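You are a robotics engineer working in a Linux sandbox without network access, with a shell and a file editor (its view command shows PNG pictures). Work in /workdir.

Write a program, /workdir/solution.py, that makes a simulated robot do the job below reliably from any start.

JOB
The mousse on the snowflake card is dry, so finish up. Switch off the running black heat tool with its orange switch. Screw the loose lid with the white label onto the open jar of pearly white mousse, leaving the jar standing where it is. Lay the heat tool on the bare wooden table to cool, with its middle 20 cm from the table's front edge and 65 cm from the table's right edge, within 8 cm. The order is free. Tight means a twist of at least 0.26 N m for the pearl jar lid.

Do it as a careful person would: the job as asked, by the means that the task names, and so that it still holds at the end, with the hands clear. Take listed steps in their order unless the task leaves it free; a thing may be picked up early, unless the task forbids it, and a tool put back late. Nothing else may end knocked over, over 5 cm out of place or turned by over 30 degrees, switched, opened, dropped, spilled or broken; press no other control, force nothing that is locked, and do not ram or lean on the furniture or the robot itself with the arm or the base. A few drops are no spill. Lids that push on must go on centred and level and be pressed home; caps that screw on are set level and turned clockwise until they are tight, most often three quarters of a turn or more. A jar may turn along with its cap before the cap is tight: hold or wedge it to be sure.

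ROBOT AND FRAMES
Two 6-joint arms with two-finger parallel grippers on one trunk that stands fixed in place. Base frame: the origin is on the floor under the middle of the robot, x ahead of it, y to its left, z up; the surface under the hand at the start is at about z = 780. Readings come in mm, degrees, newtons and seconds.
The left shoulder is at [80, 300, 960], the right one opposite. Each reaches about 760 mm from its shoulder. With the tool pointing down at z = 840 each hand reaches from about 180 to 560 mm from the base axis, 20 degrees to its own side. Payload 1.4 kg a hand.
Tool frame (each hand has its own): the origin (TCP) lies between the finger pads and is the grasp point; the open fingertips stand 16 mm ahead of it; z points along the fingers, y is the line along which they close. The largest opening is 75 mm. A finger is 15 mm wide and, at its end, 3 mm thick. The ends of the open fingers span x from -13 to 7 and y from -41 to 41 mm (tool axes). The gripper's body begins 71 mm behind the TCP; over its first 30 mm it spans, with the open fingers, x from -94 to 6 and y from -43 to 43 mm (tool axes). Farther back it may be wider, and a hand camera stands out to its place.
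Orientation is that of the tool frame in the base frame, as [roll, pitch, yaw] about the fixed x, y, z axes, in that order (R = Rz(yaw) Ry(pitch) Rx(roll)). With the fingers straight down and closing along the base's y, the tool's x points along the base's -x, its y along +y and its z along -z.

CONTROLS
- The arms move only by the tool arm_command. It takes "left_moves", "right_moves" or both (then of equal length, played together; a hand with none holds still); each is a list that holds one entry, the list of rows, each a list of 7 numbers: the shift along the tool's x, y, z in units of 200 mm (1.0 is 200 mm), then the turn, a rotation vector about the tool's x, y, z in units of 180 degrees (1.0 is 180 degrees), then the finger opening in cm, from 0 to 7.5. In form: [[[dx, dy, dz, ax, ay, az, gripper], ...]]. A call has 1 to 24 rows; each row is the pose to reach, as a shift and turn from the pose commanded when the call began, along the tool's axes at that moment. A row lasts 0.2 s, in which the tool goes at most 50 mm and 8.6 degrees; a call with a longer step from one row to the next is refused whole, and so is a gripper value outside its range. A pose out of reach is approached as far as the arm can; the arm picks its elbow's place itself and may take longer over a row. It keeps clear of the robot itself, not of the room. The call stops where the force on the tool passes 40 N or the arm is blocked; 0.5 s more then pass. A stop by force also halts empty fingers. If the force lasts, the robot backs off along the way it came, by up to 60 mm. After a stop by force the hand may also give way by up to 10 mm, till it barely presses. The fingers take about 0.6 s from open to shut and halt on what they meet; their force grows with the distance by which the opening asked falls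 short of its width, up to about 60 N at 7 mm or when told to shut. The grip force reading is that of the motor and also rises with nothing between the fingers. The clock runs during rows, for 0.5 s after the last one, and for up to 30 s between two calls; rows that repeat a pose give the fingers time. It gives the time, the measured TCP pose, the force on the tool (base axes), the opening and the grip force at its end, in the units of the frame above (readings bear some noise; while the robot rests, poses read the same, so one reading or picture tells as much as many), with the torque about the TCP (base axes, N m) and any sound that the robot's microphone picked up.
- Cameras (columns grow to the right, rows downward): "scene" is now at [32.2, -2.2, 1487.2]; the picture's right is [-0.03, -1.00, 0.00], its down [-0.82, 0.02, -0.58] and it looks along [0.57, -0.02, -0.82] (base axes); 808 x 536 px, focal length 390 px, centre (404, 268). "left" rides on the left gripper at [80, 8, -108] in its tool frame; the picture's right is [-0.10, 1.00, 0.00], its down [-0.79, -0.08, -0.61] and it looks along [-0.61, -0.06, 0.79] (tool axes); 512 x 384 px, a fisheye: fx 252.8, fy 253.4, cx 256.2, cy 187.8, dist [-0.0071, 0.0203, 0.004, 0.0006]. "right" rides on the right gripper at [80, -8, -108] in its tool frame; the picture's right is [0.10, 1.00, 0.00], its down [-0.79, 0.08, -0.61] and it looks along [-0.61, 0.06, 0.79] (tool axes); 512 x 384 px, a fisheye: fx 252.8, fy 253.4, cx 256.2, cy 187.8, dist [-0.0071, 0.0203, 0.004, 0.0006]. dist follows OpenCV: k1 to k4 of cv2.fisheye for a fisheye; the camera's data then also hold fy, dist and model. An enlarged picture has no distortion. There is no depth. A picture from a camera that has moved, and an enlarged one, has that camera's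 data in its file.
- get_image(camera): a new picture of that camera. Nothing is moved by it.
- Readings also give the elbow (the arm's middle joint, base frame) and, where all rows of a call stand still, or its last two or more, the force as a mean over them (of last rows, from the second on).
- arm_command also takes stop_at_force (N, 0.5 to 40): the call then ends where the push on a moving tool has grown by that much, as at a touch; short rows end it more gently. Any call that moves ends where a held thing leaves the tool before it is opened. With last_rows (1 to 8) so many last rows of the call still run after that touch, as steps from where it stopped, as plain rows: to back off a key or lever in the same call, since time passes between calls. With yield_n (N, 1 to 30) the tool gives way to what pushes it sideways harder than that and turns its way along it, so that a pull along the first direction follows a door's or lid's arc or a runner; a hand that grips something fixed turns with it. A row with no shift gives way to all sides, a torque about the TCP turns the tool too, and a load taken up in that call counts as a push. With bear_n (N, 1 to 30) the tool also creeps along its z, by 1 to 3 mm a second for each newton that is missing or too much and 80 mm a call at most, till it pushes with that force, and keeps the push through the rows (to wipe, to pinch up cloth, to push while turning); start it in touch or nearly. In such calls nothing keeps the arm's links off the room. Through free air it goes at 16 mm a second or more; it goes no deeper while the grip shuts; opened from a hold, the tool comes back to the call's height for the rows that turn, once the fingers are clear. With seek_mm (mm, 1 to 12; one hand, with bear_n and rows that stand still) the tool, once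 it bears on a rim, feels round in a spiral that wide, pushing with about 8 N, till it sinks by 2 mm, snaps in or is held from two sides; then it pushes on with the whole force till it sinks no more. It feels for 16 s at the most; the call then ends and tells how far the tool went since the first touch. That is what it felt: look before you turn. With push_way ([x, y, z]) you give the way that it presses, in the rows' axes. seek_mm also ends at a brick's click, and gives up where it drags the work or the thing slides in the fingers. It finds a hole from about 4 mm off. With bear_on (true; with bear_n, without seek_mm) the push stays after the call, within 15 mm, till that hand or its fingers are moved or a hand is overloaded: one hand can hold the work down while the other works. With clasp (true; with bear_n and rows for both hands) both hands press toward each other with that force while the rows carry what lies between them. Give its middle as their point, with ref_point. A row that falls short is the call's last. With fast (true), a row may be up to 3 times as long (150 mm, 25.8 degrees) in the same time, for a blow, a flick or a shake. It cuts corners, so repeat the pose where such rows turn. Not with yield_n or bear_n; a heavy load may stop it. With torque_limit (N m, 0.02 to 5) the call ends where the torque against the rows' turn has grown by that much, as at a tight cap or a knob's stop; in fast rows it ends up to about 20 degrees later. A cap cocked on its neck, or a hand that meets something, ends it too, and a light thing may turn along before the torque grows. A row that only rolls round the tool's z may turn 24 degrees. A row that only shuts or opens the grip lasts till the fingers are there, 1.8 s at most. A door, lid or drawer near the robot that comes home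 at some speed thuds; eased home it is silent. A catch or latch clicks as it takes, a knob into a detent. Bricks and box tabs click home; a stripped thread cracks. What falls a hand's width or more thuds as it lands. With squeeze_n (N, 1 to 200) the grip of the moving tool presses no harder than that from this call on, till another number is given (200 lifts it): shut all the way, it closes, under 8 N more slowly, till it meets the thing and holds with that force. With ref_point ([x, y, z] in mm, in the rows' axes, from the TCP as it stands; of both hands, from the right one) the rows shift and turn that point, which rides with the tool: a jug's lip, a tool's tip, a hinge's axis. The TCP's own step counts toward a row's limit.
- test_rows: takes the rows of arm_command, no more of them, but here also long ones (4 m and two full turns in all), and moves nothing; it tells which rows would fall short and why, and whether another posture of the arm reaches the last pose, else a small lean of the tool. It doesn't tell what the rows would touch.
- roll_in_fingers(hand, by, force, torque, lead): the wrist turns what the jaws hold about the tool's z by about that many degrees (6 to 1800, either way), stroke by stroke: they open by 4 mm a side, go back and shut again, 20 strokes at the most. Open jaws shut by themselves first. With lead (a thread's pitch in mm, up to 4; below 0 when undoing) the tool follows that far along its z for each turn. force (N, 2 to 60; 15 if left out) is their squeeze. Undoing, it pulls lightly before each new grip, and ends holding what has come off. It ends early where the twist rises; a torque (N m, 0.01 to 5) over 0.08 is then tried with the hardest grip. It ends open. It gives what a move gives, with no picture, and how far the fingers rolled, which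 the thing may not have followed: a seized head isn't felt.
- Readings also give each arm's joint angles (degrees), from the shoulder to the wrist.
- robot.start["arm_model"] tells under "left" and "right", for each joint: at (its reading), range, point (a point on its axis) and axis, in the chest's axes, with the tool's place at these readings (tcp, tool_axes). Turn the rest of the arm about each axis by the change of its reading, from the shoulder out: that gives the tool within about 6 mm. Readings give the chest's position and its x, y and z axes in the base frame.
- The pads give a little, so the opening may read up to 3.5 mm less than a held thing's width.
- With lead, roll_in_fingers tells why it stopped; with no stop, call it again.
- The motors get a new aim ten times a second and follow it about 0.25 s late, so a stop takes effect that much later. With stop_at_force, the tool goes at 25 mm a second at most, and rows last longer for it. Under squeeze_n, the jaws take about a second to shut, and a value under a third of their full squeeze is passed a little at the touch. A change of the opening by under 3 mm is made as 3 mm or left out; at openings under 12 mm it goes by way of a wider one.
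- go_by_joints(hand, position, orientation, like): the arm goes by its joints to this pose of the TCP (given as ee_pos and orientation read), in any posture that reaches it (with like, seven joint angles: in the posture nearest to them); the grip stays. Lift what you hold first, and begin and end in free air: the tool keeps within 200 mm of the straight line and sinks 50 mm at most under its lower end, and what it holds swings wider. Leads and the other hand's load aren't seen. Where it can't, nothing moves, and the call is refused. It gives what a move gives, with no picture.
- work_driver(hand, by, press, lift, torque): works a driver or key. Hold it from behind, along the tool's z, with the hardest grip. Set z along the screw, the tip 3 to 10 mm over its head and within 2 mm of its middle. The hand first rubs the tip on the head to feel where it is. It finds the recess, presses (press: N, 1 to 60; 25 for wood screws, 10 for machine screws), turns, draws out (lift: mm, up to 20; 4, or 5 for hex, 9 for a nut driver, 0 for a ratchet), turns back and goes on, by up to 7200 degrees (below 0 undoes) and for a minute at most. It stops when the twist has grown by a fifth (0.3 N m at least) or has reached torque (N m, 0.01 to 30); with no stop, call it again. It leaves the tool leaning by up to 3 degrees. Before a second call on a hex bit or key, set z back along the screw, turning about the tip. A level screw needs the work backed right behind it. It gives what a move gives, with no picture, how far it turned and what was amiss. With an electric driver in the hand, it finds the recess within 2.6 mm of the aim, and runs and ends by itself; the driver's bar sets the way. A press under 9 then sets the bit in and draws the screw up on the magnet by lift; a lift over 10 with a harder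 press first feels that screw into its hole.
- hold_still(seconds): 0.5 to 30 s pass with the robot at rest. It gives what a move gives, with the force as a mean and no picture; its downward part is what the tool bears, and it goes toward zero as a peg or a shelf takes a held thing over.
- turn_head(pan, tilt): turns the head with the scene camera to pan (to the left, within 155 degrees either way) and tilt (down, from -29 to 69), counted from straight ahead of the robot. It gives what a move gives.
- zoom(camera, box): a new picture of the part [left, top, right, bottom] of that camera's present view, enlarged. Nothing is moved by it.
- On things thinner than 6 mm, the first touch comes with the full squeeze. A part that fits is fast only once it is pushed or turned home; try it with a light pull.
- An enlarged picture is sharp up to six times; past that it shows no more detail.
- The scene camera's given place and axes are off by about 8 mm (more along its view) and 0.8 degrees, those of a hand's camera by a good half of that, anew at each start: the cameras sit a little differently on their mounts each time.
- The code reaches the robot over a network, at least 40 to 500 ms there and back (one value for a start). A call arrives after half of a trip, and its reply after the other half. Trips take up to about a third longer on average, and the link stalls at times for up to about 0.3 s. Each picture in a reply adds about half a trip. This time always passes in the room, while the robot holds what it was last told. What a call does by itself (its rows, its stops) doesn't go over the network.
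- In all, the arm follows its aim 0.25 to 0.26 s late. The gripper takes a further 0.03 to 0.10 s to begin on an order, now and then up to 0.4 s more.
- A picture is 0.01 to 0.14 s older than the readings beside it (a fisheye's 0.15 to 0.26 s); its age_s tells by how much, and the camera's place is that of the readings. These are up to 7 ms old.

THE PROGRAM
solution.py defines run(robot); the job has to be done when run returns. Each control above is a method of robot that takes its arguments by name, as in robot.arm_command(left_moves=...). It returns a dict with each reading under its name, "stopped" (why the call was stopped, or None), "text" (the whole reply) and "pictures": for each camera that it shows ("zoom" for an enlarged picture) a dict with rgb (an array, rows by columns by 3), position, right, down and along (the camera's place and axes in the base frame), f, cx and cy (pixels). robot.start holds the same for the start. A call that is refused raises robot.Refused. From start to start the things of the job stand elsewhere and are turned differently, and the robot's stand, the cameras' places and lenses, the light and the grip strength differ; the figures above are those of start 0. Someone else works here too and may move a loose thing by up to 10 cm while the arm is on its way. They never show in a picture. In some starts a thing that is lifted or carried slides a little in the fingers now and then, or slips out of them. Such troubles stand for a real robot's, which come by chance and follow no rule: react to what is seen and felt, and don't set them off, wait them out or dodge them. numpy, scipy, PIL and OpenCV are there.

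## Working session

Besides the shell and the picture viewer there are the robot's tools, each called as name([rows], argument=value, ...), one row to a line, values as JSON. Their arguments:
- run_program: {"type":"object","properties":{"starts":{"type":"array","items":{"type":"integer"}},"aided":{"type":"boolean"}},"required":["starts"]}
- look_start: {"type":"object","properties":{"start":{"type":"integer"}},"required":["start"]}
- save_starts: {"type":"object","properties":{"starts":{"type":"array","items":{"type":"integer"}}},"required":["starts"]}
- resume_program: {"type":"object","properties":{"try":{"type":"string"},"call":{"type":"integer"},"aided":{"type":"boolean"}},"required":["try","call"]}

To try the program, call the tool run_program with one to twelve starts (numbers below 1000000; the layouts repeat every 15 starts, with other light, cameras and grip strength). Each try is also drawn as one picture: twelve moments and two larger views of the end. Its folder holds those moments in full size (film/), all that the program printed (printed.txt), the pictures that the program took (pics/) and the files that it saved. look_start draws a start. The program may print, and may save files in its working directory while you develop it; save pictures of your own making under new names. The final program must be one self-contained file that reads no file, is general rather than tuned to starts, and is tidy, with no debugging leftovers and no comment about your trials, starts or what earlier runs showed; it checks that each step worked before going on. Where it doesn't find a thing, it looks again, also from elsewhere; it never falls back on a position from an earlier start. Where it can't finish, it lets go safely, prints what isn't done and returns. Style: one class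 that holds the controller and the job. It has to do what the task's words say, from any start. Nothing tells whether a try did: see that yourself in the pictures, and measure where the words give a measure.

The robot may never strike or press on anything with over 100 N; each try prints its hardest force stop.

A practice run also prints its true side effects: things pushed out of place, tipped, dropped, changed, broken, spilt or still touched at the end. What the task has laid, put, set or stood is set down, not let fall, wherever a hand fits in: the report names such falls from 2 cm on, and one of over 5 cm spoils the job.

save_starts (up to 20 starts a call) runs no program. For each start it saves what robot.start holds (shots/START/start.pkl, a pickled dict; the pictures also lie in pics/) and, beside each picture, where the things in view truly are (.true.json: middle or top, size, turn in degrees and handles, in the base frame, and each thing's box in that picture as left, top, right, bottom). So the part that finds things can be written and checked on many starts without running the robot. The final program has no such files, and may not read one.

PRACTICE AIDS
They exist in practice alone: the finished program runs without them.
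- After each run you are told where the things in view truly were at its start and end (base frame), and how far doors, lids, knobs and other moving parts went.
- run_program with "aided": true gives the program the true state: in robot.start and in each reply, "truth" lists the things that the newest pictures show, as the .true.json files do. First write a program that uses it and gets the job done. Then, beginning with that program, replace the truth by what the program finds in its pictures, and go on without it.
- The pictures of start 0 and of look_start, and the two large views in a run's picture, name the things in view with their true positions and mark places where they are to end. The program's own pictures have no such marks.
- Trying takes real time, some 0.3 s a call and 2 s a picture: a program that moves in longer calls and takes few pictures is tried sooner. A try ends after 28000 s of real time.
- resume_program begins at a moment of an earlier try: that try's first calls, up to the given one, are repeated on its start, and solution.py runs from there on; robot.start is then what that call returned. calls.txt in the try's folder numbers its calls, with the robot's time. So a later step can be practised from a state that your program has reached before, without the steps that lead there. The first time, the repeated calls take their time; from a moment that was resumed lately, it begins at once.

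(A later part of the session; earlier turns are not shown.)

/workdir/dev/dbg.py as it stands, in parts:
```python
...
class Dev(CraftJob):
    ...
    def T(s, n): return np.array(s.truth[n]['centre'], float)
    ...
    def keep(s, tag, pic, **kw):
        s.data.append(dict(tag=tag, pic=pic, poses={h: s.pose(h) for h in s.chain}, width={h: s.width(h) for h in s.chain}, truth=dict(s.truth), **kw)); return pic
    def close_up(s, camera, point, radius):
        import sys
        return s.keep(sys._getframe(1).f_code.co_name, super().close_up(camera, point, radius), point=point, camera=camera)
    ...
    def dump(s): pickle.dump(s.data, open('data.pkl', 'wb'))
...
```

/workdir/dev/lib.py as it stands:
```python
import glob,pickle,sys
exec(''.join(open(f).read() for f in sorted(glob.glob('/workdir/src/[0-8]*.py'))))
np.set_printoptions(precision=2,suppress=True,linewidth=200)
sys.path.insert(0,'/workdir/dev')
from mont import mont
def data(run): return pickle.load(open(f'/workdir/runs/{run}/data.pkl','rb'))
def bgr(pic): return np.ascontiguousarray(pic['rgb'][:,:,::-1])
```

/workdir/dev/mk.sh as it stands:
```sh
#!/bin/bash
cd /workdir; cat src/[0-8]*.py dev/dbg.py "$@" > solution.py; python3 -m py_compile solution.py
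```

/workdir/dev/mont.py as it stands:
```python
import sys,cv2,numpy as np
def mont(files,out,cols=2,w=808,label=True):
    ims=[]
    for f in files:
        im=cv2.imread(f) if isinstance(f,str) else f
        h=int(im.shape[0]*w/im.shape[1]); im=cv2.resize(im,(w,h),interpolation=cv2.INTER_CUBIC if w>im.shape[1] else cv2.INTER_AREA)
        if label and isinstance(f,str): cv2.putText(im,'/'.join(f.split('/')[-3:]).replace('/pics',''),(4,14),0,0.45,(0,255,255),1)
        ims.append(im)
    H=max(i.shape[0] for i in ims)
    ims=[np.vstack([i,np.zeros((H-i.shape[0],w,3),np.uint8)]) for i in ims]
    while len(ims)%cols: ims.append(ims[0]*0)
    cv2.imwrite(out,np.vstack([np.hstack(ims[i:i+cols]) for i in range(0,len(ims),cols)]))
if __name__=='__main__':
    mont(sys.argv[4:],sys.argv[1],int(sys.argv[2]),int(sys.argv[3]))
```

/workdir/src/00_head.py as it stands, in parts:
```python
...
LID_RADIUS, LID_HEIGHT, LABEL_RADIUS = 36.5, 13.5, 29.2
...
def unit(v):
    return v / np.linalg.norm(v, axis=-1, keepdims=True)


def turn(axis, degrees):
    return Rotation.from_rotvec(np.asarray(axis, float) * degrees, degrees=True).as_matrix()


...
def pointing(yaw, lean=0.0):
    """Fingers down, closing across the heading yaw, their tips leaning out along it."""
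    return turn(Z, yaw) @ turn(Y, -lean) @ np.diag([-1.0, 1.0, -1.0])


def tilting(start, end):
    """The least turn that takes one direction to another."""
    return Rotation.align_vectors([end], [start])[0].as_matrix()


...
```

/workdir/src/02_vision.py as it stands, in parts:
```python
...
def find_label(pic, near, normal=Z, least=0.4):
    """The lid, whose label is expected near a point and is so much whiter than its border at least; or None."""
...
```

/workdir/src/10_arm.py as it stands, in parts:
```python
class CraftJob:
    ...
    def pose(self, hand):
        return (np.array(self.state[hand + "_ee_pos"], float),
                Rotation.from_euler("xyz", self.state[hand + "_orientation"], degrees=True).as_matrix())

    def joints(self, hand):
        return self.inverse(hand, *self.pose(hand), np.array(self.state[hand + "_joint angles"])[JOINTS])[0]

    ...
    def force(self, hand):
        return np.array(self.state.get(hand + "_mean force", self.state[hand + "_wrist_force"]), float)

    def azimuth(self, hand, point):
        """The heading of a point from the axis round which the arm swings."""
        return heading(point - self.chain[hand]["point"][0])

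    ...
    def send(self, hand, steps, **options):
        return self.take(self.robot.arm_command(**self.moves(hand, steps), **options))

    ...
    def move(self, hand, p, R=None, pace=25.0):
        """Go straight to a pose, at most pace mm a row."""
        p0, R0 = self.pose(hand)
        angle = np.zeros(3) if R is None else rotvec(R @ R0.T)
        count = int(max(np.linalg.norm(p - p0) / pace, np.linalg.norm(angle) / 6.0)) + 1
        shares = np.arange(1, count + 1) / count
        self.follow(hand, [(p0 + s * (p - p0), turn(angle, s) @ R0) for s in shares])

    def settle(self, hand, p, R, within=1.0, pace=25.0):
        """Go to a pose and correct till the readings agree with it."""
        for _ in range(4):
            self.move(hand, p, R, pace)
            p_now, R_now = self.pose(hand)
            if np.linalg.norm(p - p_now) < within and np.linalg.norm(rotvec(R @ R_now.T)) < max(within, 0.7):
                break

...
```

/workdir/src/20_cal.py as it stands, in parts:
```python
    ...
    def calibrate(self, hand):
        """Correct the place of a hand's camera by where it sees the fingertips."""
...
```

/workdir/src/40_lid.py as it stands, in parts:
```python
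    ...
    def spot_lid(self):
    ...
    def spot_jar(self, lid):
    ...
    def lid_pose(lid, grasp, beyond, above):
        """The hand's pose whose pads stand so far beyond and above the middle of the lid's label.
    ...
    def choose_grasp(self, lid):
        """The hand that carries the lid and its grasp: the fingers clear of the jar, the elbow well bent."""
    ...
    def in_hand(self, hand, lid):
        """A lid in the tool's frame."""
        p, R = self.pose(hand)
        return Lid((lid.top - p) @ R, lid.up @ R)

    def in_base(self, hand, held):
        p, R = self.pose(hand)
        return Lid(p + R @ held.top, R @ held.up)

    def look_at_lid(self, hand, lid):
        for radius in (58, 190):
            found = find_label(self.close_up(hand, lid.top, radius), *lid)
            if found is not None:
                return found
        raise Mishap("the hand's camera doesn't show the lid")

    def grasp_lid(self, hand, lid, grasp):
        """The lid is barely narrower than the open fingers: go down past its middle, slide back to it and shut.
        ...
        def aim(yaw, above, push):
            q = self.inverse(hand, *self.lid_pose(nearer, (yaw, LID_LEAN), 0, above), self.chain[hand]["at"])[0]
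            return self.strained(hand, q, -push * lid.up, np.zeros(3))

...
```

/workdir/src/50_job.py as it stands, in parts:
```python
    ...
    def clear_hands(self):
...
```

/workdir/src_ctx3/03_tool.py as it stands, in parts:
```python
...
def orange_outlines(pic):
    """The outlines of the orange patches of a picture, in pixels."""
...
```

View /tmp/m.png

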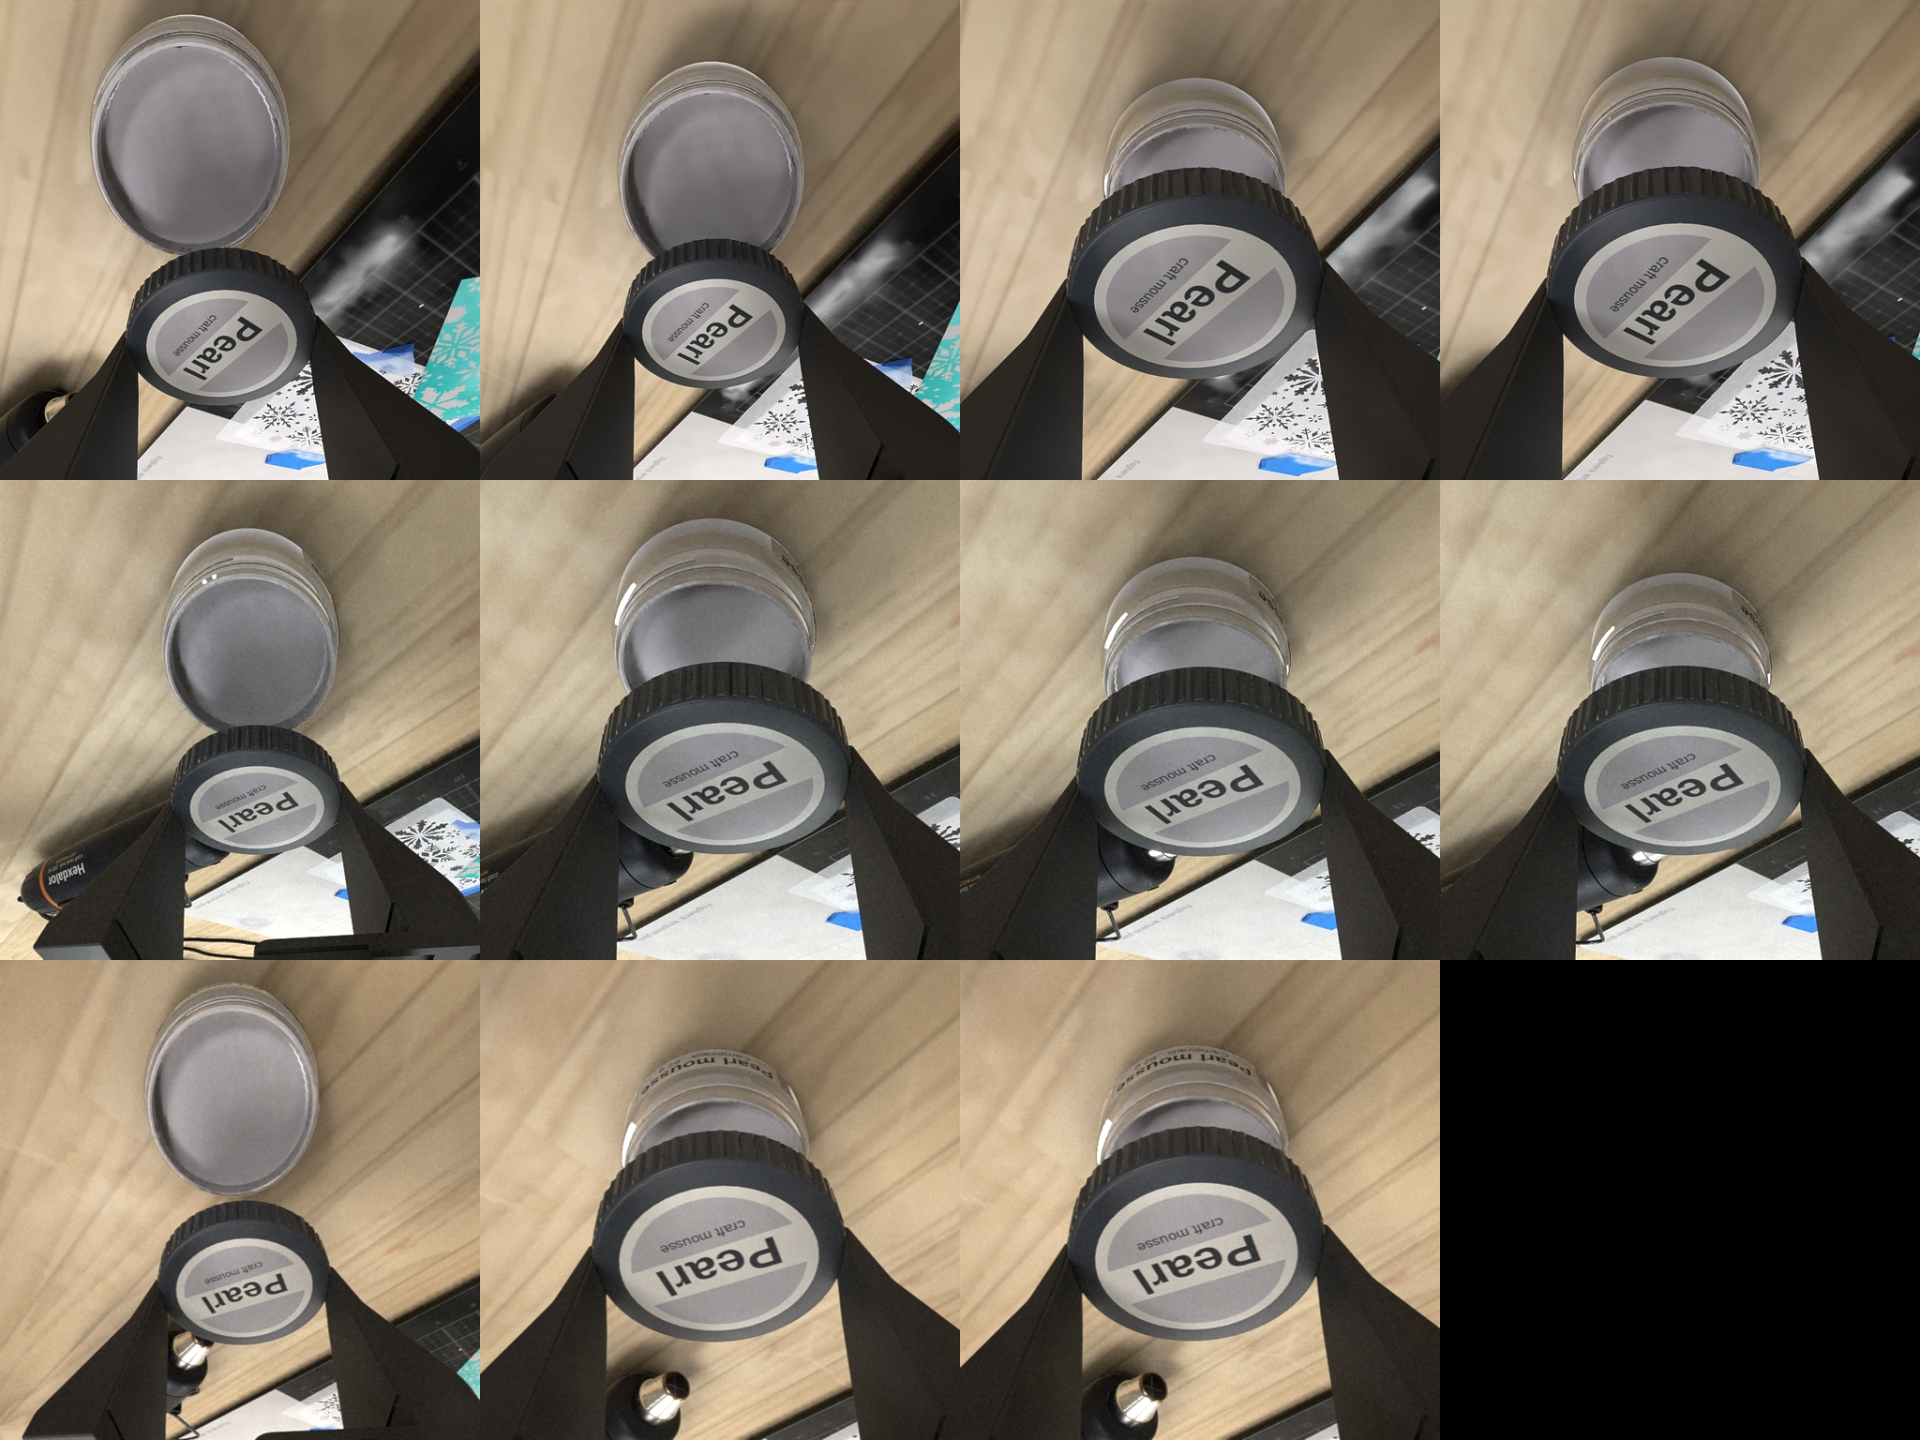

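```bash
cd /workdir && grep -l seek_mm dev/*.py src_ctx3/*.py; cat > dev/t_z.py <<'E'
import sys; sys.path.insert(0,'dev')
from lib import *
import re
for run in sys.argv[1:]:
    print(run)
    D=data(run); n=0
    for d in D:
        if d['tag'] not in('look_at_mouth','look_at_lid'): continue
        p,R=d['poses'][d['camera']]
        if d['width'][d['camera']]>73.5: continue
        lean=np.degrees(np.arccos(-R[2,2])); up=R@turn(Y,18 if lean>14.5 else 10)@(-Z)
        lid=find_label(d['pic'],p+R@[-1,0,6],up)
        if lid is None: continue
        t=np.array(d['truth']['pearl jar lid']['centre'])+[0,0,6.75]
        sh=np.array([80,300 if d['camera']=='left' else -300,0]); rad=unit((p-sh)*[1,1,0]); e=t-lid.top
        print('  ',d['tag'][8:],d['camera'][0],'r',round(np.linalg.norm((p-sh)[:2])),'z',t[2],'err rad/tan/z',np.array([e@rad,e@np.cross(Z,rad),e[2]]).round(1), 'up', np.degrees([lid.up@rad,lid.up@np.cross(Z,rad)]).round(1), d['truth']['pearl jar lid'].get('tilt'))
        n+=1
        if n>8: break
E
python3 dev/t_z.py 028_start8 028_start2 028_start3 028_start12 027_start0 027_start14
```

```text
028_start8
   lid l r 369 z 793.75 err rad/tan/z [ 0.2 -0.7  2.9] up [1.8 1.3] 0
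   mouth l r 494 z 840.75 err rad/tan/z [ 3.3 -0.6 -2.3] up [1.  1.4] 0
   mouth l r 485 z 833.75 err rad/tan/z [ 0.8 -0.9 -2.9] up [3.2 1.4] 2
   mouth l r 443 z 859.75 err rad/tan/z [ 0.7 -3.7  2. ] up [2.  1.4] 0
   mouth l r 450 z 859.75 err rad/tan/z [ 0.6 -0.9  1.4] up [1.8 1.4] 0
   mouth l r 459 z 861.75 err rad/tan/z [ 0.3 -1.7  2.3] up [1.6 1.2] 0
   mouth l r 469 z 860.75 err rad/tan/z [-0.1 -1.   2.1] up [1.8 1.3] 0
   mouth l r 476 z 860.75 err rad/tan/z [-0.1 -2.5  0.9] up [1.8 1.3] 0
028_start2
   lid l r 407 z 793.75 err rad/tan/z [-3.9  6.9 -3. ] up [-2.5  2.1] 0
   mouth l r 540 z 841.75 err rad/tan/z [-8.1  9.8 -6.7] up [-3.9  2.2] 0
   mouth l r 553 z 841.75 err rad/tan/z [-14.7   6.9 -10.6] up [-3.8  2.3] 0
   mouth l r 508 z 854.75 err rad/tan/z [-7.1  8.4 -7. ] up [-2.7  2. ] 1
   mouth l r 497 z 856.75 err rad/tan/z [-6.8 10.3 -6.5] up [-3.5  2.1] 0
   mouth l r 491 z 857.75 err rad/tan/z [-7.2 11.2 -6.6] up [-3.1  2.1] 0
   mouth l r 479 z 856.75 err rad/tan/z [-6.5 10.7 -5.5] up [-3.1  2. ] 1
   mouth l r 489 z 857.75 err rad/tan/z [-6.4  9.5 -5. ] up [-2.7  2.2] 1
   lid r r 416 z 816.75 err rad/tan/z [-7.2 -8.4 -2.5] up [-2.6  1.4] 0
028_start3
   lid l r 386 z 793.75 err rad/tan/z [-1.6 -0.7  1.2] up [-0.7  0.1] 0
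   mouth l r 497 z 845.75 err rad/tan/z [-3.7  0.5 -1.1] up [-0.8  0.2] 0
   mouth l r 483 z 837.75 err rad/tan/z [-3.6 -0.4 -1.2] up [-0.4  0.4] 1
   mouth l r 429 z 854.75 err rad/tan/z [-3.1  0.   0.4] up [-0.8  0.3] 0
   mouth l r 428 z 853.75 err rad/tan/z [-3.2  0.6 -0.1] up [-0.8  0.3] 0
   lid l r 425 z 815.75 err rad/tan/z [ 0.4  2.3 -0.3] up [0.5 0.9] 0
   lid l r 423 z 813.75 err rad/tan/z [-0.6  0.4 -0.6] up [-0.   0.1] 0
028_start12
   lid l r 321 z 793.75 err rad/tan/z [ 0.6 -2.7  3.3] up [ 3.5 -0.6] 0
   mouth l r 361 z 847.75 err rad/tan/z [ 2.3 -5.9  2. ] up [ 3.6 -0.6] 1
   mouth l r 302 z 853.75 err rad/tan/z [ 2.1 -6.7  1.9] up [ 3.7 -0.8] 1
   mouth l r 302 z 851.75 err rad/tan/z [ 2.1 -7.6  1.6] up [ 3.5 -0.8] 1
   lid l r 306 z 815.75 err rad/tan/z [ 1.6 -6.7  2.2] up [3.6 0.2] 0
   lid l r 293 z 813.75 err rad/tan/z [ 1.  -6.3  2.6] up [3.4 0.1] 0
027_start0
   lid l r 341 z 793.75 err rad/tan/z [-2.2  1.4  1.4] up [-0.7  1.2] 0
   mouth l r 439 z 843.75 err rad/tan/z [-4.3  5.4 -1.8] up [-0.9  1.5] 0
   mouth l r 439 z 841.75 err rad/tan/z [-4.8  4.2 -2.7] up [-1.   1.3] 0
   mouth l r 382 z 853.75 err rad/tan/z [-4.5  4.5 -1. ] up [-0.9  1.3] 0
   mouth l r 382 z 853.75 err rad/tan/z [-4.6  5.2 -1.4] up [-0.7  1.1] 1
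   lid l r 380 z 815.75 err rad/tan/z [-4.3  5.2 -1.5] up [-1.   1.4] 0
   lid l r 377 z 814.75 err rad/tan/z [-3.7  4.9 -1.1] up [-1.3  1.3] 0
027_start14
   lid l r 292 z 793.75 err rad/tan/z [ 0.5 -1.4  2.5] up [1.4 0.9] 0
   mouth l r 356 z 843.75 err rad/tan/z [ 2.  -2.8 -0.3] up [1.6 1.1] 1
   mouth l r 297 z 854.75 err rad/tan/z [ 1.7 -2.7 -0.4] up [1.6 1. ] 1
   mouth l r 296 z 853.75 err rad/tan/z [ 2.3 -3.9 -0. ] up [1.1 0.8] 0
   lid l r 299 z 815.75 err rad/tan/z [ 0.9 -1.9 -0.5] up [1.4 0.4] 0
   lid l r 297 z 814.75 err rad/tan/z [ 0.7 -1.9  0. ] up [1.5 0.5] 0
   lid l r 297 z 813.75 err rad/tan/z [ 1.2 -2.8 -0.1] up [1.2 0.7] 0
```

```bash
cd /workdir && cat > dev/e16.py <<'E'
def run(robot):
    j = Dev(robot); j.loud = False
    try: probe(j)
    finally: j.dump()
def probe(j):
    j.clear_hands()
    lid = j.spot_lid(); j.jar = j.spot_jar(lid)
    hand, grasp = j.choose_grasp(lid); j.calibrate(hand)
    j.move(hand, *j.lid_pose(lid, grasp, 22, 70))
    lid, held = j.grasp_lid(hand, j.look_at_lid(hand, lid), grasp)
    start, R = j.pose(hand)
    swung = j.azimuth(hand, j.jar) - j.azimuth(hand, lid.top)
    level = turn(Z, swung) @ lid.up
    seat = j.jar + LID_HEIGHT * Z - turn(Z, swung) @ R @ held.top
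    j.settle(hand, np.r_[start[:2], seat[2] + 25], R, within=5, pace=8)
    yaw = grasp[0] + swung; F = turn(Z, yaw)
    R = pointing(yaw, grasp[1]); R = tilting(R @ held.up, level) @ R
    def true(): return j.T('pearl jar lid') - j.T('pearl mousse jar') - [0, 0, 21.75]
    def goto(off):
        nonlocal seat
        for _ in range(2):
            j.settle(hand, seat + F @ off, R, within=1.5, pace=12); seat = j.pose(hand)[0] - true()
    goto([0, 0, 32]); print('table ref error', round(seat[2] - start[2] - 30, 1))
    for off in ([0, 0, 30], [4, 2, 30], [-4, -2, 30], [0, 0, 40], [3, -3, 42], [0, 0, 20], [0, 0, 8], [0, 0, 70], [25, 0, 45]):
        j.settle(hand, seat + F @ off, R, within=1.5, pace=12)
        l = j.in_base(hand, held); rim = l.top - F @ off - LID_HEIGHT * Z
        j.keep('mouth', CraftJob.close_up(j, hand, (l.top + rim) / 2, 48 + np.linalg.norm(l.top - rim) / 2), camera=hand, held=held, level=level, seat=seat, true=true(), yaw=yaw)
    def line(tag):
        t = j.truth
        print(f"  {tag} read {(j.pose(hand)[0] - seat) @ F} true {true() @ F} tilt {t['pearl jar lid'].get('tilt')} jar {j.T('pearl mousse jar')[:2]} F {j.force(hand) @ F} t {j.state['clock']}")
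    for off in ([3.5, 0], [-3.5, 0], [0, 3.5], [6, 0]):
        goto([*off, 14]); goto([*off, 6]); print('offset', off)
        j.move(hand, seat + F @ [*off, -3], R, pace=3); line('low')
        Rn = j.pose(hand)[1]
        rep = j.send(hand, [(np.zeros(3), np.zeros(3))] * 3, bear_n=10, seek_mm=6, push_way=(-level @ Rn).tolist())
        line('seek'); print('    ', [l for l in rep['text'].splitlines() if ':' not in l[:24]][:3], rep['stopped'])
        j.aim[hand] = j.joints(hand); j.slack[hand] = np.zeros(6)
        j.move(hand, j.pose(hand)[0] + 22 * Z, pace=5); line('up')
        held = j.in_hand(hand, j.look_at_lid(hand, j.in_base(hand, held)))
        R = pointing(yaw, grasp[1]); R = tilting(R @ held.up, level) @ R
E
dev/mk.sh dev/e16.py
```

```text
(no output)
```

run_program(starts=[8,2,12], aided=true)

```text
start 8: the program crashed; ended at 162 s after 114 calls; force stops 0; side effects: pearl jar was pushed out of place; pearl jar/cap is still touched; picture: runs/029_start8/film.png
truly, at the start (base frame, mm): heat tool switch middle [617.0, -53.0, 841.0], turned to 14.0 degrees (shut 0.0, open 14.0); pearl mousse jar middle [477.0, 96.0, 795.0], turned -6.0 degrees; heat tool middle [641.0, -28.0, 813.0], turned 45.0 degrees; craft table middle [702.0, 50.0, 390.0], turned -90.0 degrees; pearl jar lid middle [440.0, 210.0, 787.0], turned -90.0 degrees; craft spatula middle [400.0, 454.0, 786.0], turned -90.0 degrees; plain teal card middle [595.0, 435.0, 780.0], its own corners [[536.0, 501.0, 780.0], [546.0, 361.0, 780.0], [654.0, 369.0, 780.0], [644.0, 509.0, 780.0]], 100% lying open; heat tool cord middle [655.0, -359.0, 788.0]; left tape strip middle [643.0, 54.0, 789.0], turned -90.0 degrees; heat tool plug middle [680.0, -525.0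, 828.0], turned -90.0 degrees; right tape strip middle [683.0, -82.0, 789.0], turned -90.0 degrees; white card middle [730.0, 440.0, 780.0], its own corners [[682.0, 514.0, 780.0], [670.0, 375.0, 780.0], [778.0, 366.0, 780.0], [790.0, 505.0, 780.0]], 100% lying open; wire stand middle [682.0, -52.0, 813.0], turned to 0.0 degrees (shut 0.0, open 65.0); teal snowflake card middle [712.0, 96.0, 787.0], its own corners [[625.0, 112.0, 787.0], [718.0, 7.0, 788.0], [798.0, 79.0, 787.0], [706.0, 184.0, 787.0]], 100% lying open; snowflake stencil middle [677.0, -7.0, 787.0], turned -84.0 degrees; glass craft mat middle [733.0, 41.0, 783.0], turned -90.0 degrees
truly, at the end (base frame, mm): heat tool switch middle [617.0, -53.0, 841.0], turned to 14.0 degrees (shut 0.0, open 14.0); pearl mousse jar middle [480.0, 90.0, 863.0], turned -5.0 degrees; heat tool middle [641.0, -28.0, 813.0], turned 45.0 degrees; craft table middle [702.0, 50.0, 390.0], turned -90.0 degrees; pearl jar lid middle [480.0, 90.0, 878.0], turned -99.0 degrees; left tape strip middle [643.0, 54.0, 789.0], turned -90.0 degrees; snowflake stencil middle [677.0, -7.0, 787.0], turned -84.0 degrees; teal snowflake card middle [712.0, 96.0, 787.0], its own corners [[625.0, 112.0, 787.0], [718.0, 7.0, 788.0], [798.0, 79.0, 787.0], [706.0, 184.0, 787.0]], 100% lying open; wire stand middle [682.0, -52.0, 813.0], turned to 0.0 degrees (shut 0.0, open 65.0); glass craft mat middle [733.0, 41.0, 783.0], turned -90.0 degrees; right tape strip middle [683.0, -82.0, 789.0], turned -90.0 degrees; far tape strip middle [763.0, 15.0, 789.0], turned -90.0 degrees; plain teal card middle [595.0, 435.0, 780.0], its own corners [[536.0, 501.0, 780.0], [546.0, 361.0, 780.0], [654.0, 369.0, 780.0], [644.0, 509.0, 780.0]],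 100% lying open; pale snowflake card middle [846.0, 233.0, 787.0], its own corners [[776.0, 287.0, 787.0], [812.0, 151.0, 787.0], [916.0, 179.0, 787.0], [881.0, 314.0, 787.0]], 100% lying open; heat tool cord middle [655.0, -359.0, 788.0]; craft spatula middle [400.0, 454.0, 786.0], turned -90.0 degrees
truly, parts that move: heat tool switch turns from 0 (shut) to 14 (open) degrees: 14 at the start, 14 to 14 on the way, 14 at the end; wire stand turns from 0 (shut) to 65 (open) degrees: 0 at the start, 0 to 0 on the way, 0 at the end
  0.2 -0.3] true [2.8 0.5 0.2] tilt 0 jar [477.  96.] F [2.5 1.2 2. ] t 64.6
  seek read [ 0.8  3.3 -0.9] true [3.4 1.3 1.2] tilt 2 jar [477.  96.] F [-0.4 -0.1  9.7] t 82.0
     ["left joints allow a turn about the tool's z of: [90.0, -150.0]", 'the left tool went since the first touch: [0.3, 0.1, 1.0]'] None
  up read [-3.7  8.3  0.7] true [-2.1  7.5  1.2] tilt 1 jar [477.  96.] F [-4.8 -3.4 -0.2] t 83.8
offset [-3.5, 0]
  low read [-4.2 -0.  -0.4] true [-3.6  0.1  0.2] tilt 0 jar [477.  96.] F [ 0.9 -0.1  3.2] t 93.3
  seek read [-2.8 -2.9 -7.5] true [ 0.   0.  -6.8] tilt 0 jar [474.  98.] F [-0.8 -0.1  8.9] t 101.3
     ["left joints allow a turn about the tool's z of: [90.0, -150.0]", 'the left tool went since the first touch: [-0.9, -1.1, -7.4]', 'stopped in row 3 (left hand): it sank and bears again, or is held from two sides; the commanded pose is now the measured one'] stopped in row 3 (left hand): it sank and bears again, or is held from two sides; the commanded pose is now the measured one
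  up read [-4.4 -3.7  6.6] true [ 0.   0.  -7.8] tilt 1 jar [472.  99.] F [-0.9  0.3 -3. ] t 103.0
offset [0, 3.5]
  low read [ 0.3  5.4 -2.1] true [ 0.   0.  -7.8] tilt 0 jar [494. 106.] F [-6.  -4.9 -2.5] t 115.8
  seek read [  0.1   4.2 -78.5] true [ 0.   0.  -7.8] tilt 0 jar [494. 106.] F [1.  0.5 1.3] t 128.4
     ["left joints allow a turn about the tool's z of: [80.0, -150.0]"] None
  up read [ -3.6   1.9 -69. ] true [ 0.8 -0.6 -7.8] tilt 1 jar [489. 109.] F [ 0.  -1.  -2.7] t 130.2
offset [6, 0]
  low read [ 1.7 -2.  -1.8] true [ 0.   0.  -7.8] tilt 0 jar [486.  90.] F [0.4 1.1 0.2] t 147.2
  seek read [ -0.6  -5.6 -86.8] true [ 0.   0.  -6.8] tilt 1 jar [481.  90.] F [6.2 4.  0.3] t 159.8
     ["left joints allow a turn about the tool's z of: [90.0, -150.0]"] None
  up read [ -1.3  -5.9 -68.1] true [ 0.   0.  -6.8] tilt 1 jar [480.  90.] F [-0.3  0.7 -2.6] t 161.6
Traceback (most recent call last):
  File "solution.py", line 1168, in run
    finally: j.dump()
             ~~~~~~^^
  File "solution.py", line 1147, in dump
    def dump(s): pickle.dump(s.data, open('data.pkl', 'wb'))
                 ~~~~~~~~~~~^^^^^^^^^^^^^^^^^^^^^^^^^^^^^^^^
_pickle.PicklingError: Can't pickle <class '<run_path>.Lid'>: import of module '<run_path>' failed

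start 2: the program crashed; ended at 190 s after 124 calls; force stops 0; side effects: pearl jar was pushed out of place; pearl jar/cap is still touched; picture: runs/029_start2/film.png
truly, at the start (base frame, mm): heat tool switch middle [617.0, -153.0, 841.0], turned to 14.0 degrees (shut 0.0, open 14.0); pearl mousse jar middle [420.0, -60.0, 795.0], turned 141.0 degrees; heat tool middle [641.0, -128.0, 813.0], turned 45.0 degrees; craft table middle [702.0, -50.0, 390.0], turned -90.0 degrees; craft spatula middle [400.0, 354.0, 786.0], turned -90.0 degrees; pearl jar lid middle [440.0, 110.0, 787.0], turned -90.0 degrees; plain teal card middle [595.0, 335.0, 780.0], its own corners [[536.0, 401.0, 780.0], [546.0, 261.0, 780.0], [654.0, 269.0, 780.0], [644.0, 409.0, 780.0]], 100% lying open; heat tool cord middle [655.0, -459.0, 788.0]; right tape strip middle [683.0, -182.0, 789.0], turned -90.0 degrees; wire stand middle [682.0, -152.0, 813.0], turned to 0.0 degrees (shut 0.0, open 65.0); white card middle [730.0, 340.0, 780.0], its own corners [[682.0, 414.0, 780.0], [670.0, 275.0, 780.0], [778.0, 266.0, 780.0], [790.0, 405.0, 780.0]], 100% lying open; snowflake stencil middle [677.0, -107.0, 787.0], turned -84.0 degrees; left tape strip middle [643.0, -46.0, 789.0], turned -90.0 degrees; glass craft mat middle [733.0, -59.0, 783.0], turned -90.0 degrees; heat tool plug middle [680.0, -625.0, 828.0], turned -90.0 degrees; far tape strip middle [763.0, -85.0, 789.0], turned -90.0 degrees
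truly, at the end (base frame, mm): heat tool switch middle [617.0, -153.0, 841.0], turned to 14.0 degrees (shut 0.0, open 14.0); pearl mousse jar middle [447.0, -69.0, 877.0], turned 141.0 degrees; heat tool middle [641.0, -128.0, 813.0], turned 45.0 degrees; craft table middle [702.0, -50.0, 390.0], turned -90.0 degrees; pearl jar lid middle [447.0, -69.0, 891.0], turned -106.0 degrees; left tape strip middle [643.0, -46.0, 789.0], turned -90.0 degrees; snowflake stencil middle [677.0, -107.0, 787.0], turned -84.0 degrees; wire stand middle [682.0, -152.0, 813.0], turned to 0.0 degrees (shut 0.0, open 65.0); right tape strip middle [683.0, -182.0, 789.0], turned -90.0 degrees; teal snowflake card middle [712.0, -4.0, 787.0], its own corners [[625.0, 12.0, 787.0], [718.0, -93.0, 788.0], [798.0, -21.0, 787.0], [706.0, 84.0, 787.0]], 100% lying open; glass craft mat middle [733.0, -59.0, 783.0], turned -90.0 degrees; heat tool cord middle [655.0, -459.0, 788.0]; plain teal card middle [595.0, 335.0, 780.0], its own corners [[536.0, 401.0, 780.0], [546.0, 261.0, 780.0], [654.0, 269.0, 780.0], [644.0, 409.0, 780.0]], 100% lying open
truly, parts that move: heat tool switch turns from 0 (shut) to 14 (open) degrees: 14 at the start, 14 to 14 on the way, 14 at the end; wire stand turns from 0 (shut) to 65 (open) degrees: 0 at the start, 0 to 0 on the way, 0 at the end
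   grasp left [-24.8  18. ]
table ref error 4.0
offset [3.5, 0]
  low read [ 2.4 -1.1 -1.1] true [ 2.1 -0.8  0.2] tilt 0 jar [420. -60.] F [ 5.  -0.3  2.7] t 78.2
  seek read [ 1.  -4.   1.4] true [ 2.8 -0.2  3.2] tilt 6 jar [420. -60.] F [-0.7  0.1  9.8] t 96.2
     ["left joints allow a turn about the tool's z of: [120.0, -110.0]", 'the left tool went since the first touch: [-0.3, 0.3, 3.0]'] None
  up read [-19.8  -3.5  -1.1] true [-15.   -1.2   0.2] tilt 1 jar [417. -57.] F [-6.   0.7  1.4] t 98.0
offset [-3.5, 0]
  low read [-2.7 -1.  -0.4] true [-2.8  0.2  0.2] tilt 1 jar [417. -57.] F [0.3 0.9 2.4] t 114.6
  seek read [-3.2 -4.4 -7.1] true [-0.8 -0.7 -7.8] tilt 4 jar [416. -56.] F [-1.1  0.2  9.8] t 132.6
     ["left joints allow a turn about the tool's z of: [120.0, -110.0]", 'the left tool went since the first touch: [-1.4, 0.3, 1.5]'] None
  up read [-17.2  -6.5  -7.2] true [ 0.   0.  -6.8] tilt 1 jar [402. -49.] F [-1.7  0.1 -0.3] t 134.4
offset [0, 3.5]
  low read [ 0.6  3.9 -0.1] true [ 0.   0.  -6.8] tilt 0 jar [429. -47.] F [-0.3 -1.5 -3.8] t 143.2
  seek read [ 10.3   1.5 -62.2] true [-0.8 -0.7 -7.8] tilt 2 jar [437. -54.] F [ 0.6 -0.1  0.9] t 155.8
     ["left joints allow a turn about the tool's z of: [120.0, -110.0]"] None
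  up read [  7.9   1.8 -51.6] true [ 0.   0.  -7.8] tilt 0 jar [434. -52.] F [ 2.7  0.7 -4.2] t 157.6
offset [6, 0]
  low read [ 4.6 -0.5 13.2] true [ 0.   0.  -6.8] tilt 2 jar [440. -62.] F [-1.2  0.1 -0.3] t 175.3
  seek read [  8.6  -2.5 -72.9] true [ 0.   0.  -6.8] tilt 1 jar [447. -69.] F [ 7.7 -0.4  0.4] t 187.9
     ["left joints allow a turn about the tool's z of: [120.0, -110.0]"] None
  up read [  8.5  -2.5 -53.6] true [ 0.   0.  -7.8] tilt 1 jar [447. -69.] F [-3.4 -0.4 -3.7] t 189.7
Traceback (most recent call last):
  File "solution.py", line 1168, in run
    finally: j.dump()
             ~~~~~~^^
  File "solution.py", line 1147, in dump
    def dump(s): pickle.dump(s.data, open('data.pkl', 'wb'))
                 ~~~~~~~~~~~^^^^^^^^^^^^^^^^^^^^^^^^^^^^^^^^
_pickle.PicklingError: Can't pickle <class '<run_path>.Lid'>: import of module '<run_path>' failed

start 12: the program crashed; ended at 173 s after 99 calls; force stops 0; side effects: pearl jar was pushed out of place; pearl jar/cap is still touched; picture: runs/029_start12/film.png
truly, at the start (base frame, mm): heat tool switch middle [567.0, -53.0, 841.0], turned to 14.0 degrees (shut 0.0, open 14.0); pearl mousse jar middle [306.0, 93.0, 795.0], turned -135.0 degrees; heat tool middle [591.0, -28.0, 813.0], turned 45.0 degrees; craft table middle [652.0, 50.0, 390.0], turned -90.0 degrees; pearl jar lid middle [390.0, 210.0, 787.0], turned -90.0 degrees; craft spatula middle [350.0, 454.0, 786.0], turned -90.0 degrees; plain teal card middle [545.0, 435.0, 780.0], its own corners [[486.0, 501.0, 780.0], [496.0, 361.0, 780.0], [604.0, 369.0, 780.0], [594.0, 509.0, 780.0]], 100% lying open; heat tool cord middle [605.0, -359.0, 788.0]; heat tool plug middle [630.0, -525.0, 828.0], turned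 -90.0 degrees; left tape strip middle [593.0, 54.0, 789.0], turned -90.0 degrees; white card middle [680.0, 440.0, 780.0], its own corners [[632.0, 514.0, 780.0], [620.0, 375.0, 780.0], [728.0, 366.0, 780.0], [740.0, 505.0, 780.0]], 100% lying open; right tape strip middle [633.0, -82.0, 789.0], turned -90.0 degrees; wire stand middle [632.0, -52.0, 813.0], turned to 0.0 degrees (shut 0.0, open 65.0); teal snowflake card middle [662.0, 96.0, 787.0], its own corners [[575.0, 112.0, 787.0], [668.0, 7.0, 788.0], [748.0, 79.0, 787.0], [656.0, 184.0, 787.0]], 100% lying open; snowflake stencil middle [627.0, -7.0, 787.0], turned -84.0 degrees; glass craft mat middle [683.0, 41.0, 783.0], turned -90.0 degrees
truly, at the end (base frame, mm): heat tool switch middle [567.0, -53.0, 841.0], turned to 14.0 degrees (shut 0.0, open 14.0); pearl mousse jar middle [334.0, 87.0, 882.0], turned -135.0 degrees; heat tool middle [591.0, -28.0, 813.0], turned 45.0 degrees; craft table middle [652.0, 50.0, 390.0], turned -90.0 degrees; pearl jar lid middle [334.0, 87.0, 896.0], turned -115.0 degrees; left tape strip middle [593.0, 54.0, 789.0], turned -90.0 degrees; snowflake stencil middle [627.0, -7.0, 787.0], turned -84.0 degrees; wire stand middle [632.0, -52.0, 813.0], turned to 0.0 degrees (shut 0.0, open 65.0); teal snowflake card middle [662.0, 96.0, 787.0], its own corners [[575.0, 112.0, 787.0], [668.0, 7.0, 788.0], [748.0, 79.0, 787.0], [656.0, 184.0, 787.0]], 100% lying open; heat tool cord middle [605.0, -359.0, 788.0]; right tape strip middle [633.0, -82.0, 789.0], turned -90.0 degrees; glass craft mat middle [683.0, 41.0, 783.0], turned -90.0 degrees; heat tool plug middle [630.0, -525.0, 828.0], turned -90.0 degrees; far tape strip middle [713.0, 15.0, 789.0], turned -90.0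 degrees; craft spatula middle [350.0, 454.0, 786.0], turned -90.0 degrees; plain teal card middle [545.0, 435.0, 780.0], its own corners [[486.0, 501.0, 780.0], [496.0, 361.0, 780.0], [604.0, 369.0, 780.0], [594.0, 509.0, 780.0]], 100% lying open
truly, parts that move: heat tool switch turns from 0 (shut) to 14 (open) degrees: 14 at the start, 14 to 14 on the way, 14 at the end; wire stand turns from 0 (shut) to 65 (open) degrees: 0 at the start, 0 to 0 on the way, 0 at the end
.5  0.2] tilt 0 jar [306.  93.] F [-0.1 -0.5  3.3] t 79.6
  seek read [ 3.5  0.8 -0.9] true [ 5.6 -0.5  1.2] tilt 2 jar [306.  93.] F [ 0.5 -0.4 10.4] t 97.1
     ["left joints allow a turn about the tool's z of: [120.0, -120.0]", 'the left tool went since the first touch: [-0.2, 0.7, 1.0]'] None
  up read [-20.1   6.1   1.9] true [-18.6   6.6   2.2] tilt 4 jar [305.  94.] F [-1.5 -0.5 -2. ] t 99.2
offset [-3.5, 0]
  low read [-2.5 -0.5 -0.6] true [-1.5 -1.3  0.2] tilt 1 jar [305.  94.] F [-0.4 -0.7  3.2] t 111.7
  seek read [-2.1  0.2 -7.5] true [ 0.6 -0.8 -7.8] tilt 1 jar [304.  96.] F [ 0.1 -0.2  8.6] t 115.3
     ["left joints allow a turn about the tool's z of: [120.0, -120.0]", 'the left tool went since the first touch: [0.9, 1.4, -6.4]', 'stopped in row 3 (left hand): it sank and bears again, or is held from two sides; the commanded pose is now the measured one'] stopped in row 3 (left hand): it sank and bears again, or is held from two sides; the commanded pose is now the measured one
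  up read [-4.5  0.9 10.5] true [ 0.6 -0.8 -6.8] tilt 2 jar [302.  98.] F [-0.4  0.6 -4. ] t 117.4
offset [0, 3.5]
  low read [-0.5  3.4 -3.6] true [ 0.   0.  -7.8] tilt 1 jar [316. 109.] F [ 0.6  0.  -3.7] t 134.0
  seek read [  0.3   5.5 -73.4] true [ 0.   0.  -6.8] tilt 1 jar [319. 111.] F [ 0.4 -0.6  1.2] t 146.9
     ["left joints allow a turn about the tool's z of: [120.0, -130.0]"] None
  up read [ -2.5   5.2 -56.2] true [-0.8 -0.6 -7.8] tilt 1 jar [317. 112.] F [ 0.7  0.2 -3.1] t 148.9
offset [6, 0]
  low read [ 7.1 -1.5 -2.8] true [ 0.   0.  -7.8] tilt 1 jar [338.  85.] F [-4.8 -0.2 -3.8] t 157.9
  seek read [  3.1  -2.3 -79. ] true [ 0.   0.  -6.8] tilt 1 jar [335.  87.] F [0.2 0.1 1. ] t 170.7
     ["left joints allow a turn about the tool's z of: [120.0, -120.0]"] None
  up read [  2.3  -1.8 -62.9] true [ 0.   0.  -7.8] tilt 1 jar [334.  88.] F [-4.6  0.2 -3.3] t 172.8
Traceback (most recent call last):
  File "solution.py", line 1168, in run
    finally: j.dump()
             ~~~~~~^^
  File "solution.py", line 1147, in dump
    def dump(s): pickle.dump(s.data, open('data.pkl', 'wb'))
                 ~~~~~~~~~~~^^^^^^^^^^^^^^^^^^^^^^^^^^^^^^^^
_pickle.PicklingError: Can't pickle <class '<run_path>.Lid'>: import of module '<run_path>' failed
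```

```bash
cd /workdir && grep -h "table ref" runs/029_*/printed.txt; grep -n "" runs/028_start2/calls.txt | sed -n '258,282p' | cut -c1-260; echo; head -30 runs/028_start3/log.txt | cut -c1-200
cat > dev/t_m.py <<'E'
import sys; sys.path.insert(0,'dev')
from lib import *
D=[d for d in data('028_start3') if d['tag']=='look_at_heat_tool']
out=[]
for d in D[:8]:
    im=bgr(d['pic']).copy()
    for o in orange_outlines(d['pic']): cv2.polylines(im,[o.astype(np.int32)],True,(0,255,0),1)
    out.append(im)
mont(out,'/tmp/m.png',4,480)
E
python3 dev/t_m.py
```

```text
table ref error 1.2
table ref error 4.0
table ref error 1.5
258:258 303.5 s get_image
259:259 303.9 s zoom
260:260 304.3 s zoom
261:261 304.7 s zoom
262:262 305.1 s zoom
263:263 308.4 s arm_command
264:264 309.8 s turn_head
265:265 309.9 s get_image
266:266 310.1 s zoom
267:267 311.6 s turn_head
268:268 311.7 s get_image
269:269 311.9 s zoom
270:270 313.5 s turn_head
271:271 313.6 s get_image
272:272 314.0 s zoom
273:273 315.2 s turn_head
274:274 315.3 s get_image
275:275 315.7 s zoom
276:276 316.1 s zoom
277:277 316.5 s zoom
278:278 318.2 s turn_head
279:279 318.3 s get_image
280:280 318.6 s zoom
281:281 319.0 s zoom
282:282 319.4 s zoom

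eat_tool/carry_heat_tool r t 15.4 [ 605.9 -142.   927. ] F [-7.7 -1.6 -2.4] T [ 0. -3. -1.] w 74.9 tool [641, -78, 813] 45.0 0 switch [617, -103, 841] 14.0  stand [682, -102, 813] 0.0  
    tool [ 602.5 -116.8  811.2] [45.9  2.4 -1. ] 12.1 True end [  6.8 -21.5  73.5]
    tool [ 604.7 -116.7  811.1] [47.   3.9  0.4] 11.8 True end [14.2  0.8 29.7]
l/carry_heat_tool/settle r t 24.4 [625.  -98.5 818.1] F [5.  0.8 0.4] T [-6.  7. -5.] w 74.9 tool [641, -78, 813] 45.0 0 switch [617, -103, 841] 14.0  stand [682, -102, 813] 0.0  
l/carry_heat_tool/settle r t 25.6 [ 622.  -100.3  809. ] F [-1.7 -0.1  0.6] T [ 0.  2. -7.] w 74.9 tool [641, -78, 813] 45.0 0 switch [617, -103, 841] 14.0  stand [682, -102, 813] 0.0  
grip r t 26.7 [ 622.1 -101.2  809.1] F [-5.6 -1.2  0.5] T [-8. -2. -3.] w 51.5 tool [641, -78, 813] 46.0 0 stand [682, -102, 813] 0.0  
ool/carry_heat_tool/bear r t 28.8 [ 622.6 -100.3  811.5] F [ 9.3  2.8 -3.7] T [-16.   9.   1.] w 51.5 tool [641, -77, 817] 46.0 5 switch [615, -104, 842] 14.0  stand [682, -101, 818] -0.0  
l/carry_heat_tool/settle r t 30.6 [ 619.3 -103.   827.3] F [ 6.8  2.9 -4.2] T [-8. -2.  0.] w 51.5 tool [637, -80, 833] 46.0 5 switch [612, -107, 858] 14.0  stand [678, -104, 834] -0.0  
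eat_tool/carry_heat_tool r t 35.6 [ 435.2 -254.7  825.9] F [ 4.5  0.1 -3.5] T [-12.   5.   0.] w 51.5 tool [444, -227, 833] 70.0 6 switch [431, -262, 857] 14.0  stand [491, -231, 835] -0.0  
eat_tool/carry_heat_tool r t 37.0 [ 427.5 -249.9  816.1] F [-4.   0.1 -1.7] T [-6. -2.  9.] w 51.5 tool [438, -223, 822] 70.0 2 switch [426, -256, 849] 14.0  stand [485, -228, 822] -0.0  
grip r t 46.4 [ 431.5 -249.3  801.1] F [ 0.1  0.2 -0.1] T [ 2.  0. -3.] w 74.9 tool [444, -222, 806] 72.0 2 stand [491, -225, 804] 0.0  
grip r t 60.1 [ 453.2 -270.3  931.4] F [-5.2 -0.5 -1.4] T [-1. -3.  4.] w 13.8 tool [444, -222, 806] 72.0 2 stand [491, -225, 804] 0.0  
    tool [ 426.7 -273.5  802.1] [73.2 -1.5  2.4] 20.3 True end [ 15.4 -19.2  83.1]
    tool [ 426.9 -273.6  802.8] [73.3 -1.9  2.5] 18.5 True end [22.4  1.  79.8]
Trouble: the hand's camera doesn't show the heat tool
grip r t 68.8 [ 438.1 -255.9  873.7] F [ 4.2  0.1 -0.6] T [-2.  0.  3.] w 74.9 tool [444, -222, 806] 72.0 2 stand [491, -225, 804] 0.0  
grip r t 78.3 [ 451.4 -267.3  934.1] F [-2.1 -0.4 -0.2] T [ 0. -1.  2.] w 13.8 tool [444, -222, 806] 72.0 2 stand [491, -225, 804] 0.0  
    tool [ 426.9 -274.8  801.8] [73.  -1.3  2.4] 20.3 True end [ 16.4 -17.8  87.8]
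    tool [ 426.9 -272.8  802.2] [73.2 -1.6  2.8] 18.5 True end [18.7  0.1 78.7]
Trouble: the hand's camera doesn't show the heat tool
grip r t 86.0 [ 435.1 -255.8  870.5] F [-2.8 -0.1  0.5] T [-1. -3. -2.] w 74.9 tool [444, -222, 806] 72.0 2 stand [491, -225, 804] 0.0  
grip r t 95.5 [ 449.4 -267.2  934.9] F [-5.4 -0.3 -1.4] T [-1. -4.  0.] w 14.3 tool [444, -222, 806] 72.0 2 stand [491, -225, 804] 0.0  
    tool [ 426.5 -274.   801.5] [73.3 -1.7  2.5] 19.3 True end [ 17.5 -14.8  86.3]
    tool [ 426.8 -273.3  802.2] [73.3 -1.6  2.5] 18.5 True end [19.4  2.3 79.5]
Trouble: the hand's camera doesn't show the heat tool
grip r t 103.2 [ 435.  -254.7  870.3] F [-2.1 -0.5  0.8] T [-2. -4.  0.] w 74.9 tool [444, -222, 806] 72.0 2 stand [491, -225, 804] 0.0  
grip r t 112.7 [ 448.9 -267.3  938. ] F [-1.7 -0.6 -0.2] T [-1.  3.  6.] w 14.3 tool [444, -222, 806] 72.0 2 stand [491, -225, 804] 0.0  
    tool [ 426.5 -273.6  801.8] [73.1 -1.5  2.7] 19.5 True end [ 16.9 -15.   90.4]
    tool [ 426.3 -273.5  802. ] [73.  -1.3  2.7] 18.8 True end [20.6  1.7 79.4]
Trouble: the hand's camera doesn't show the heat tool
```

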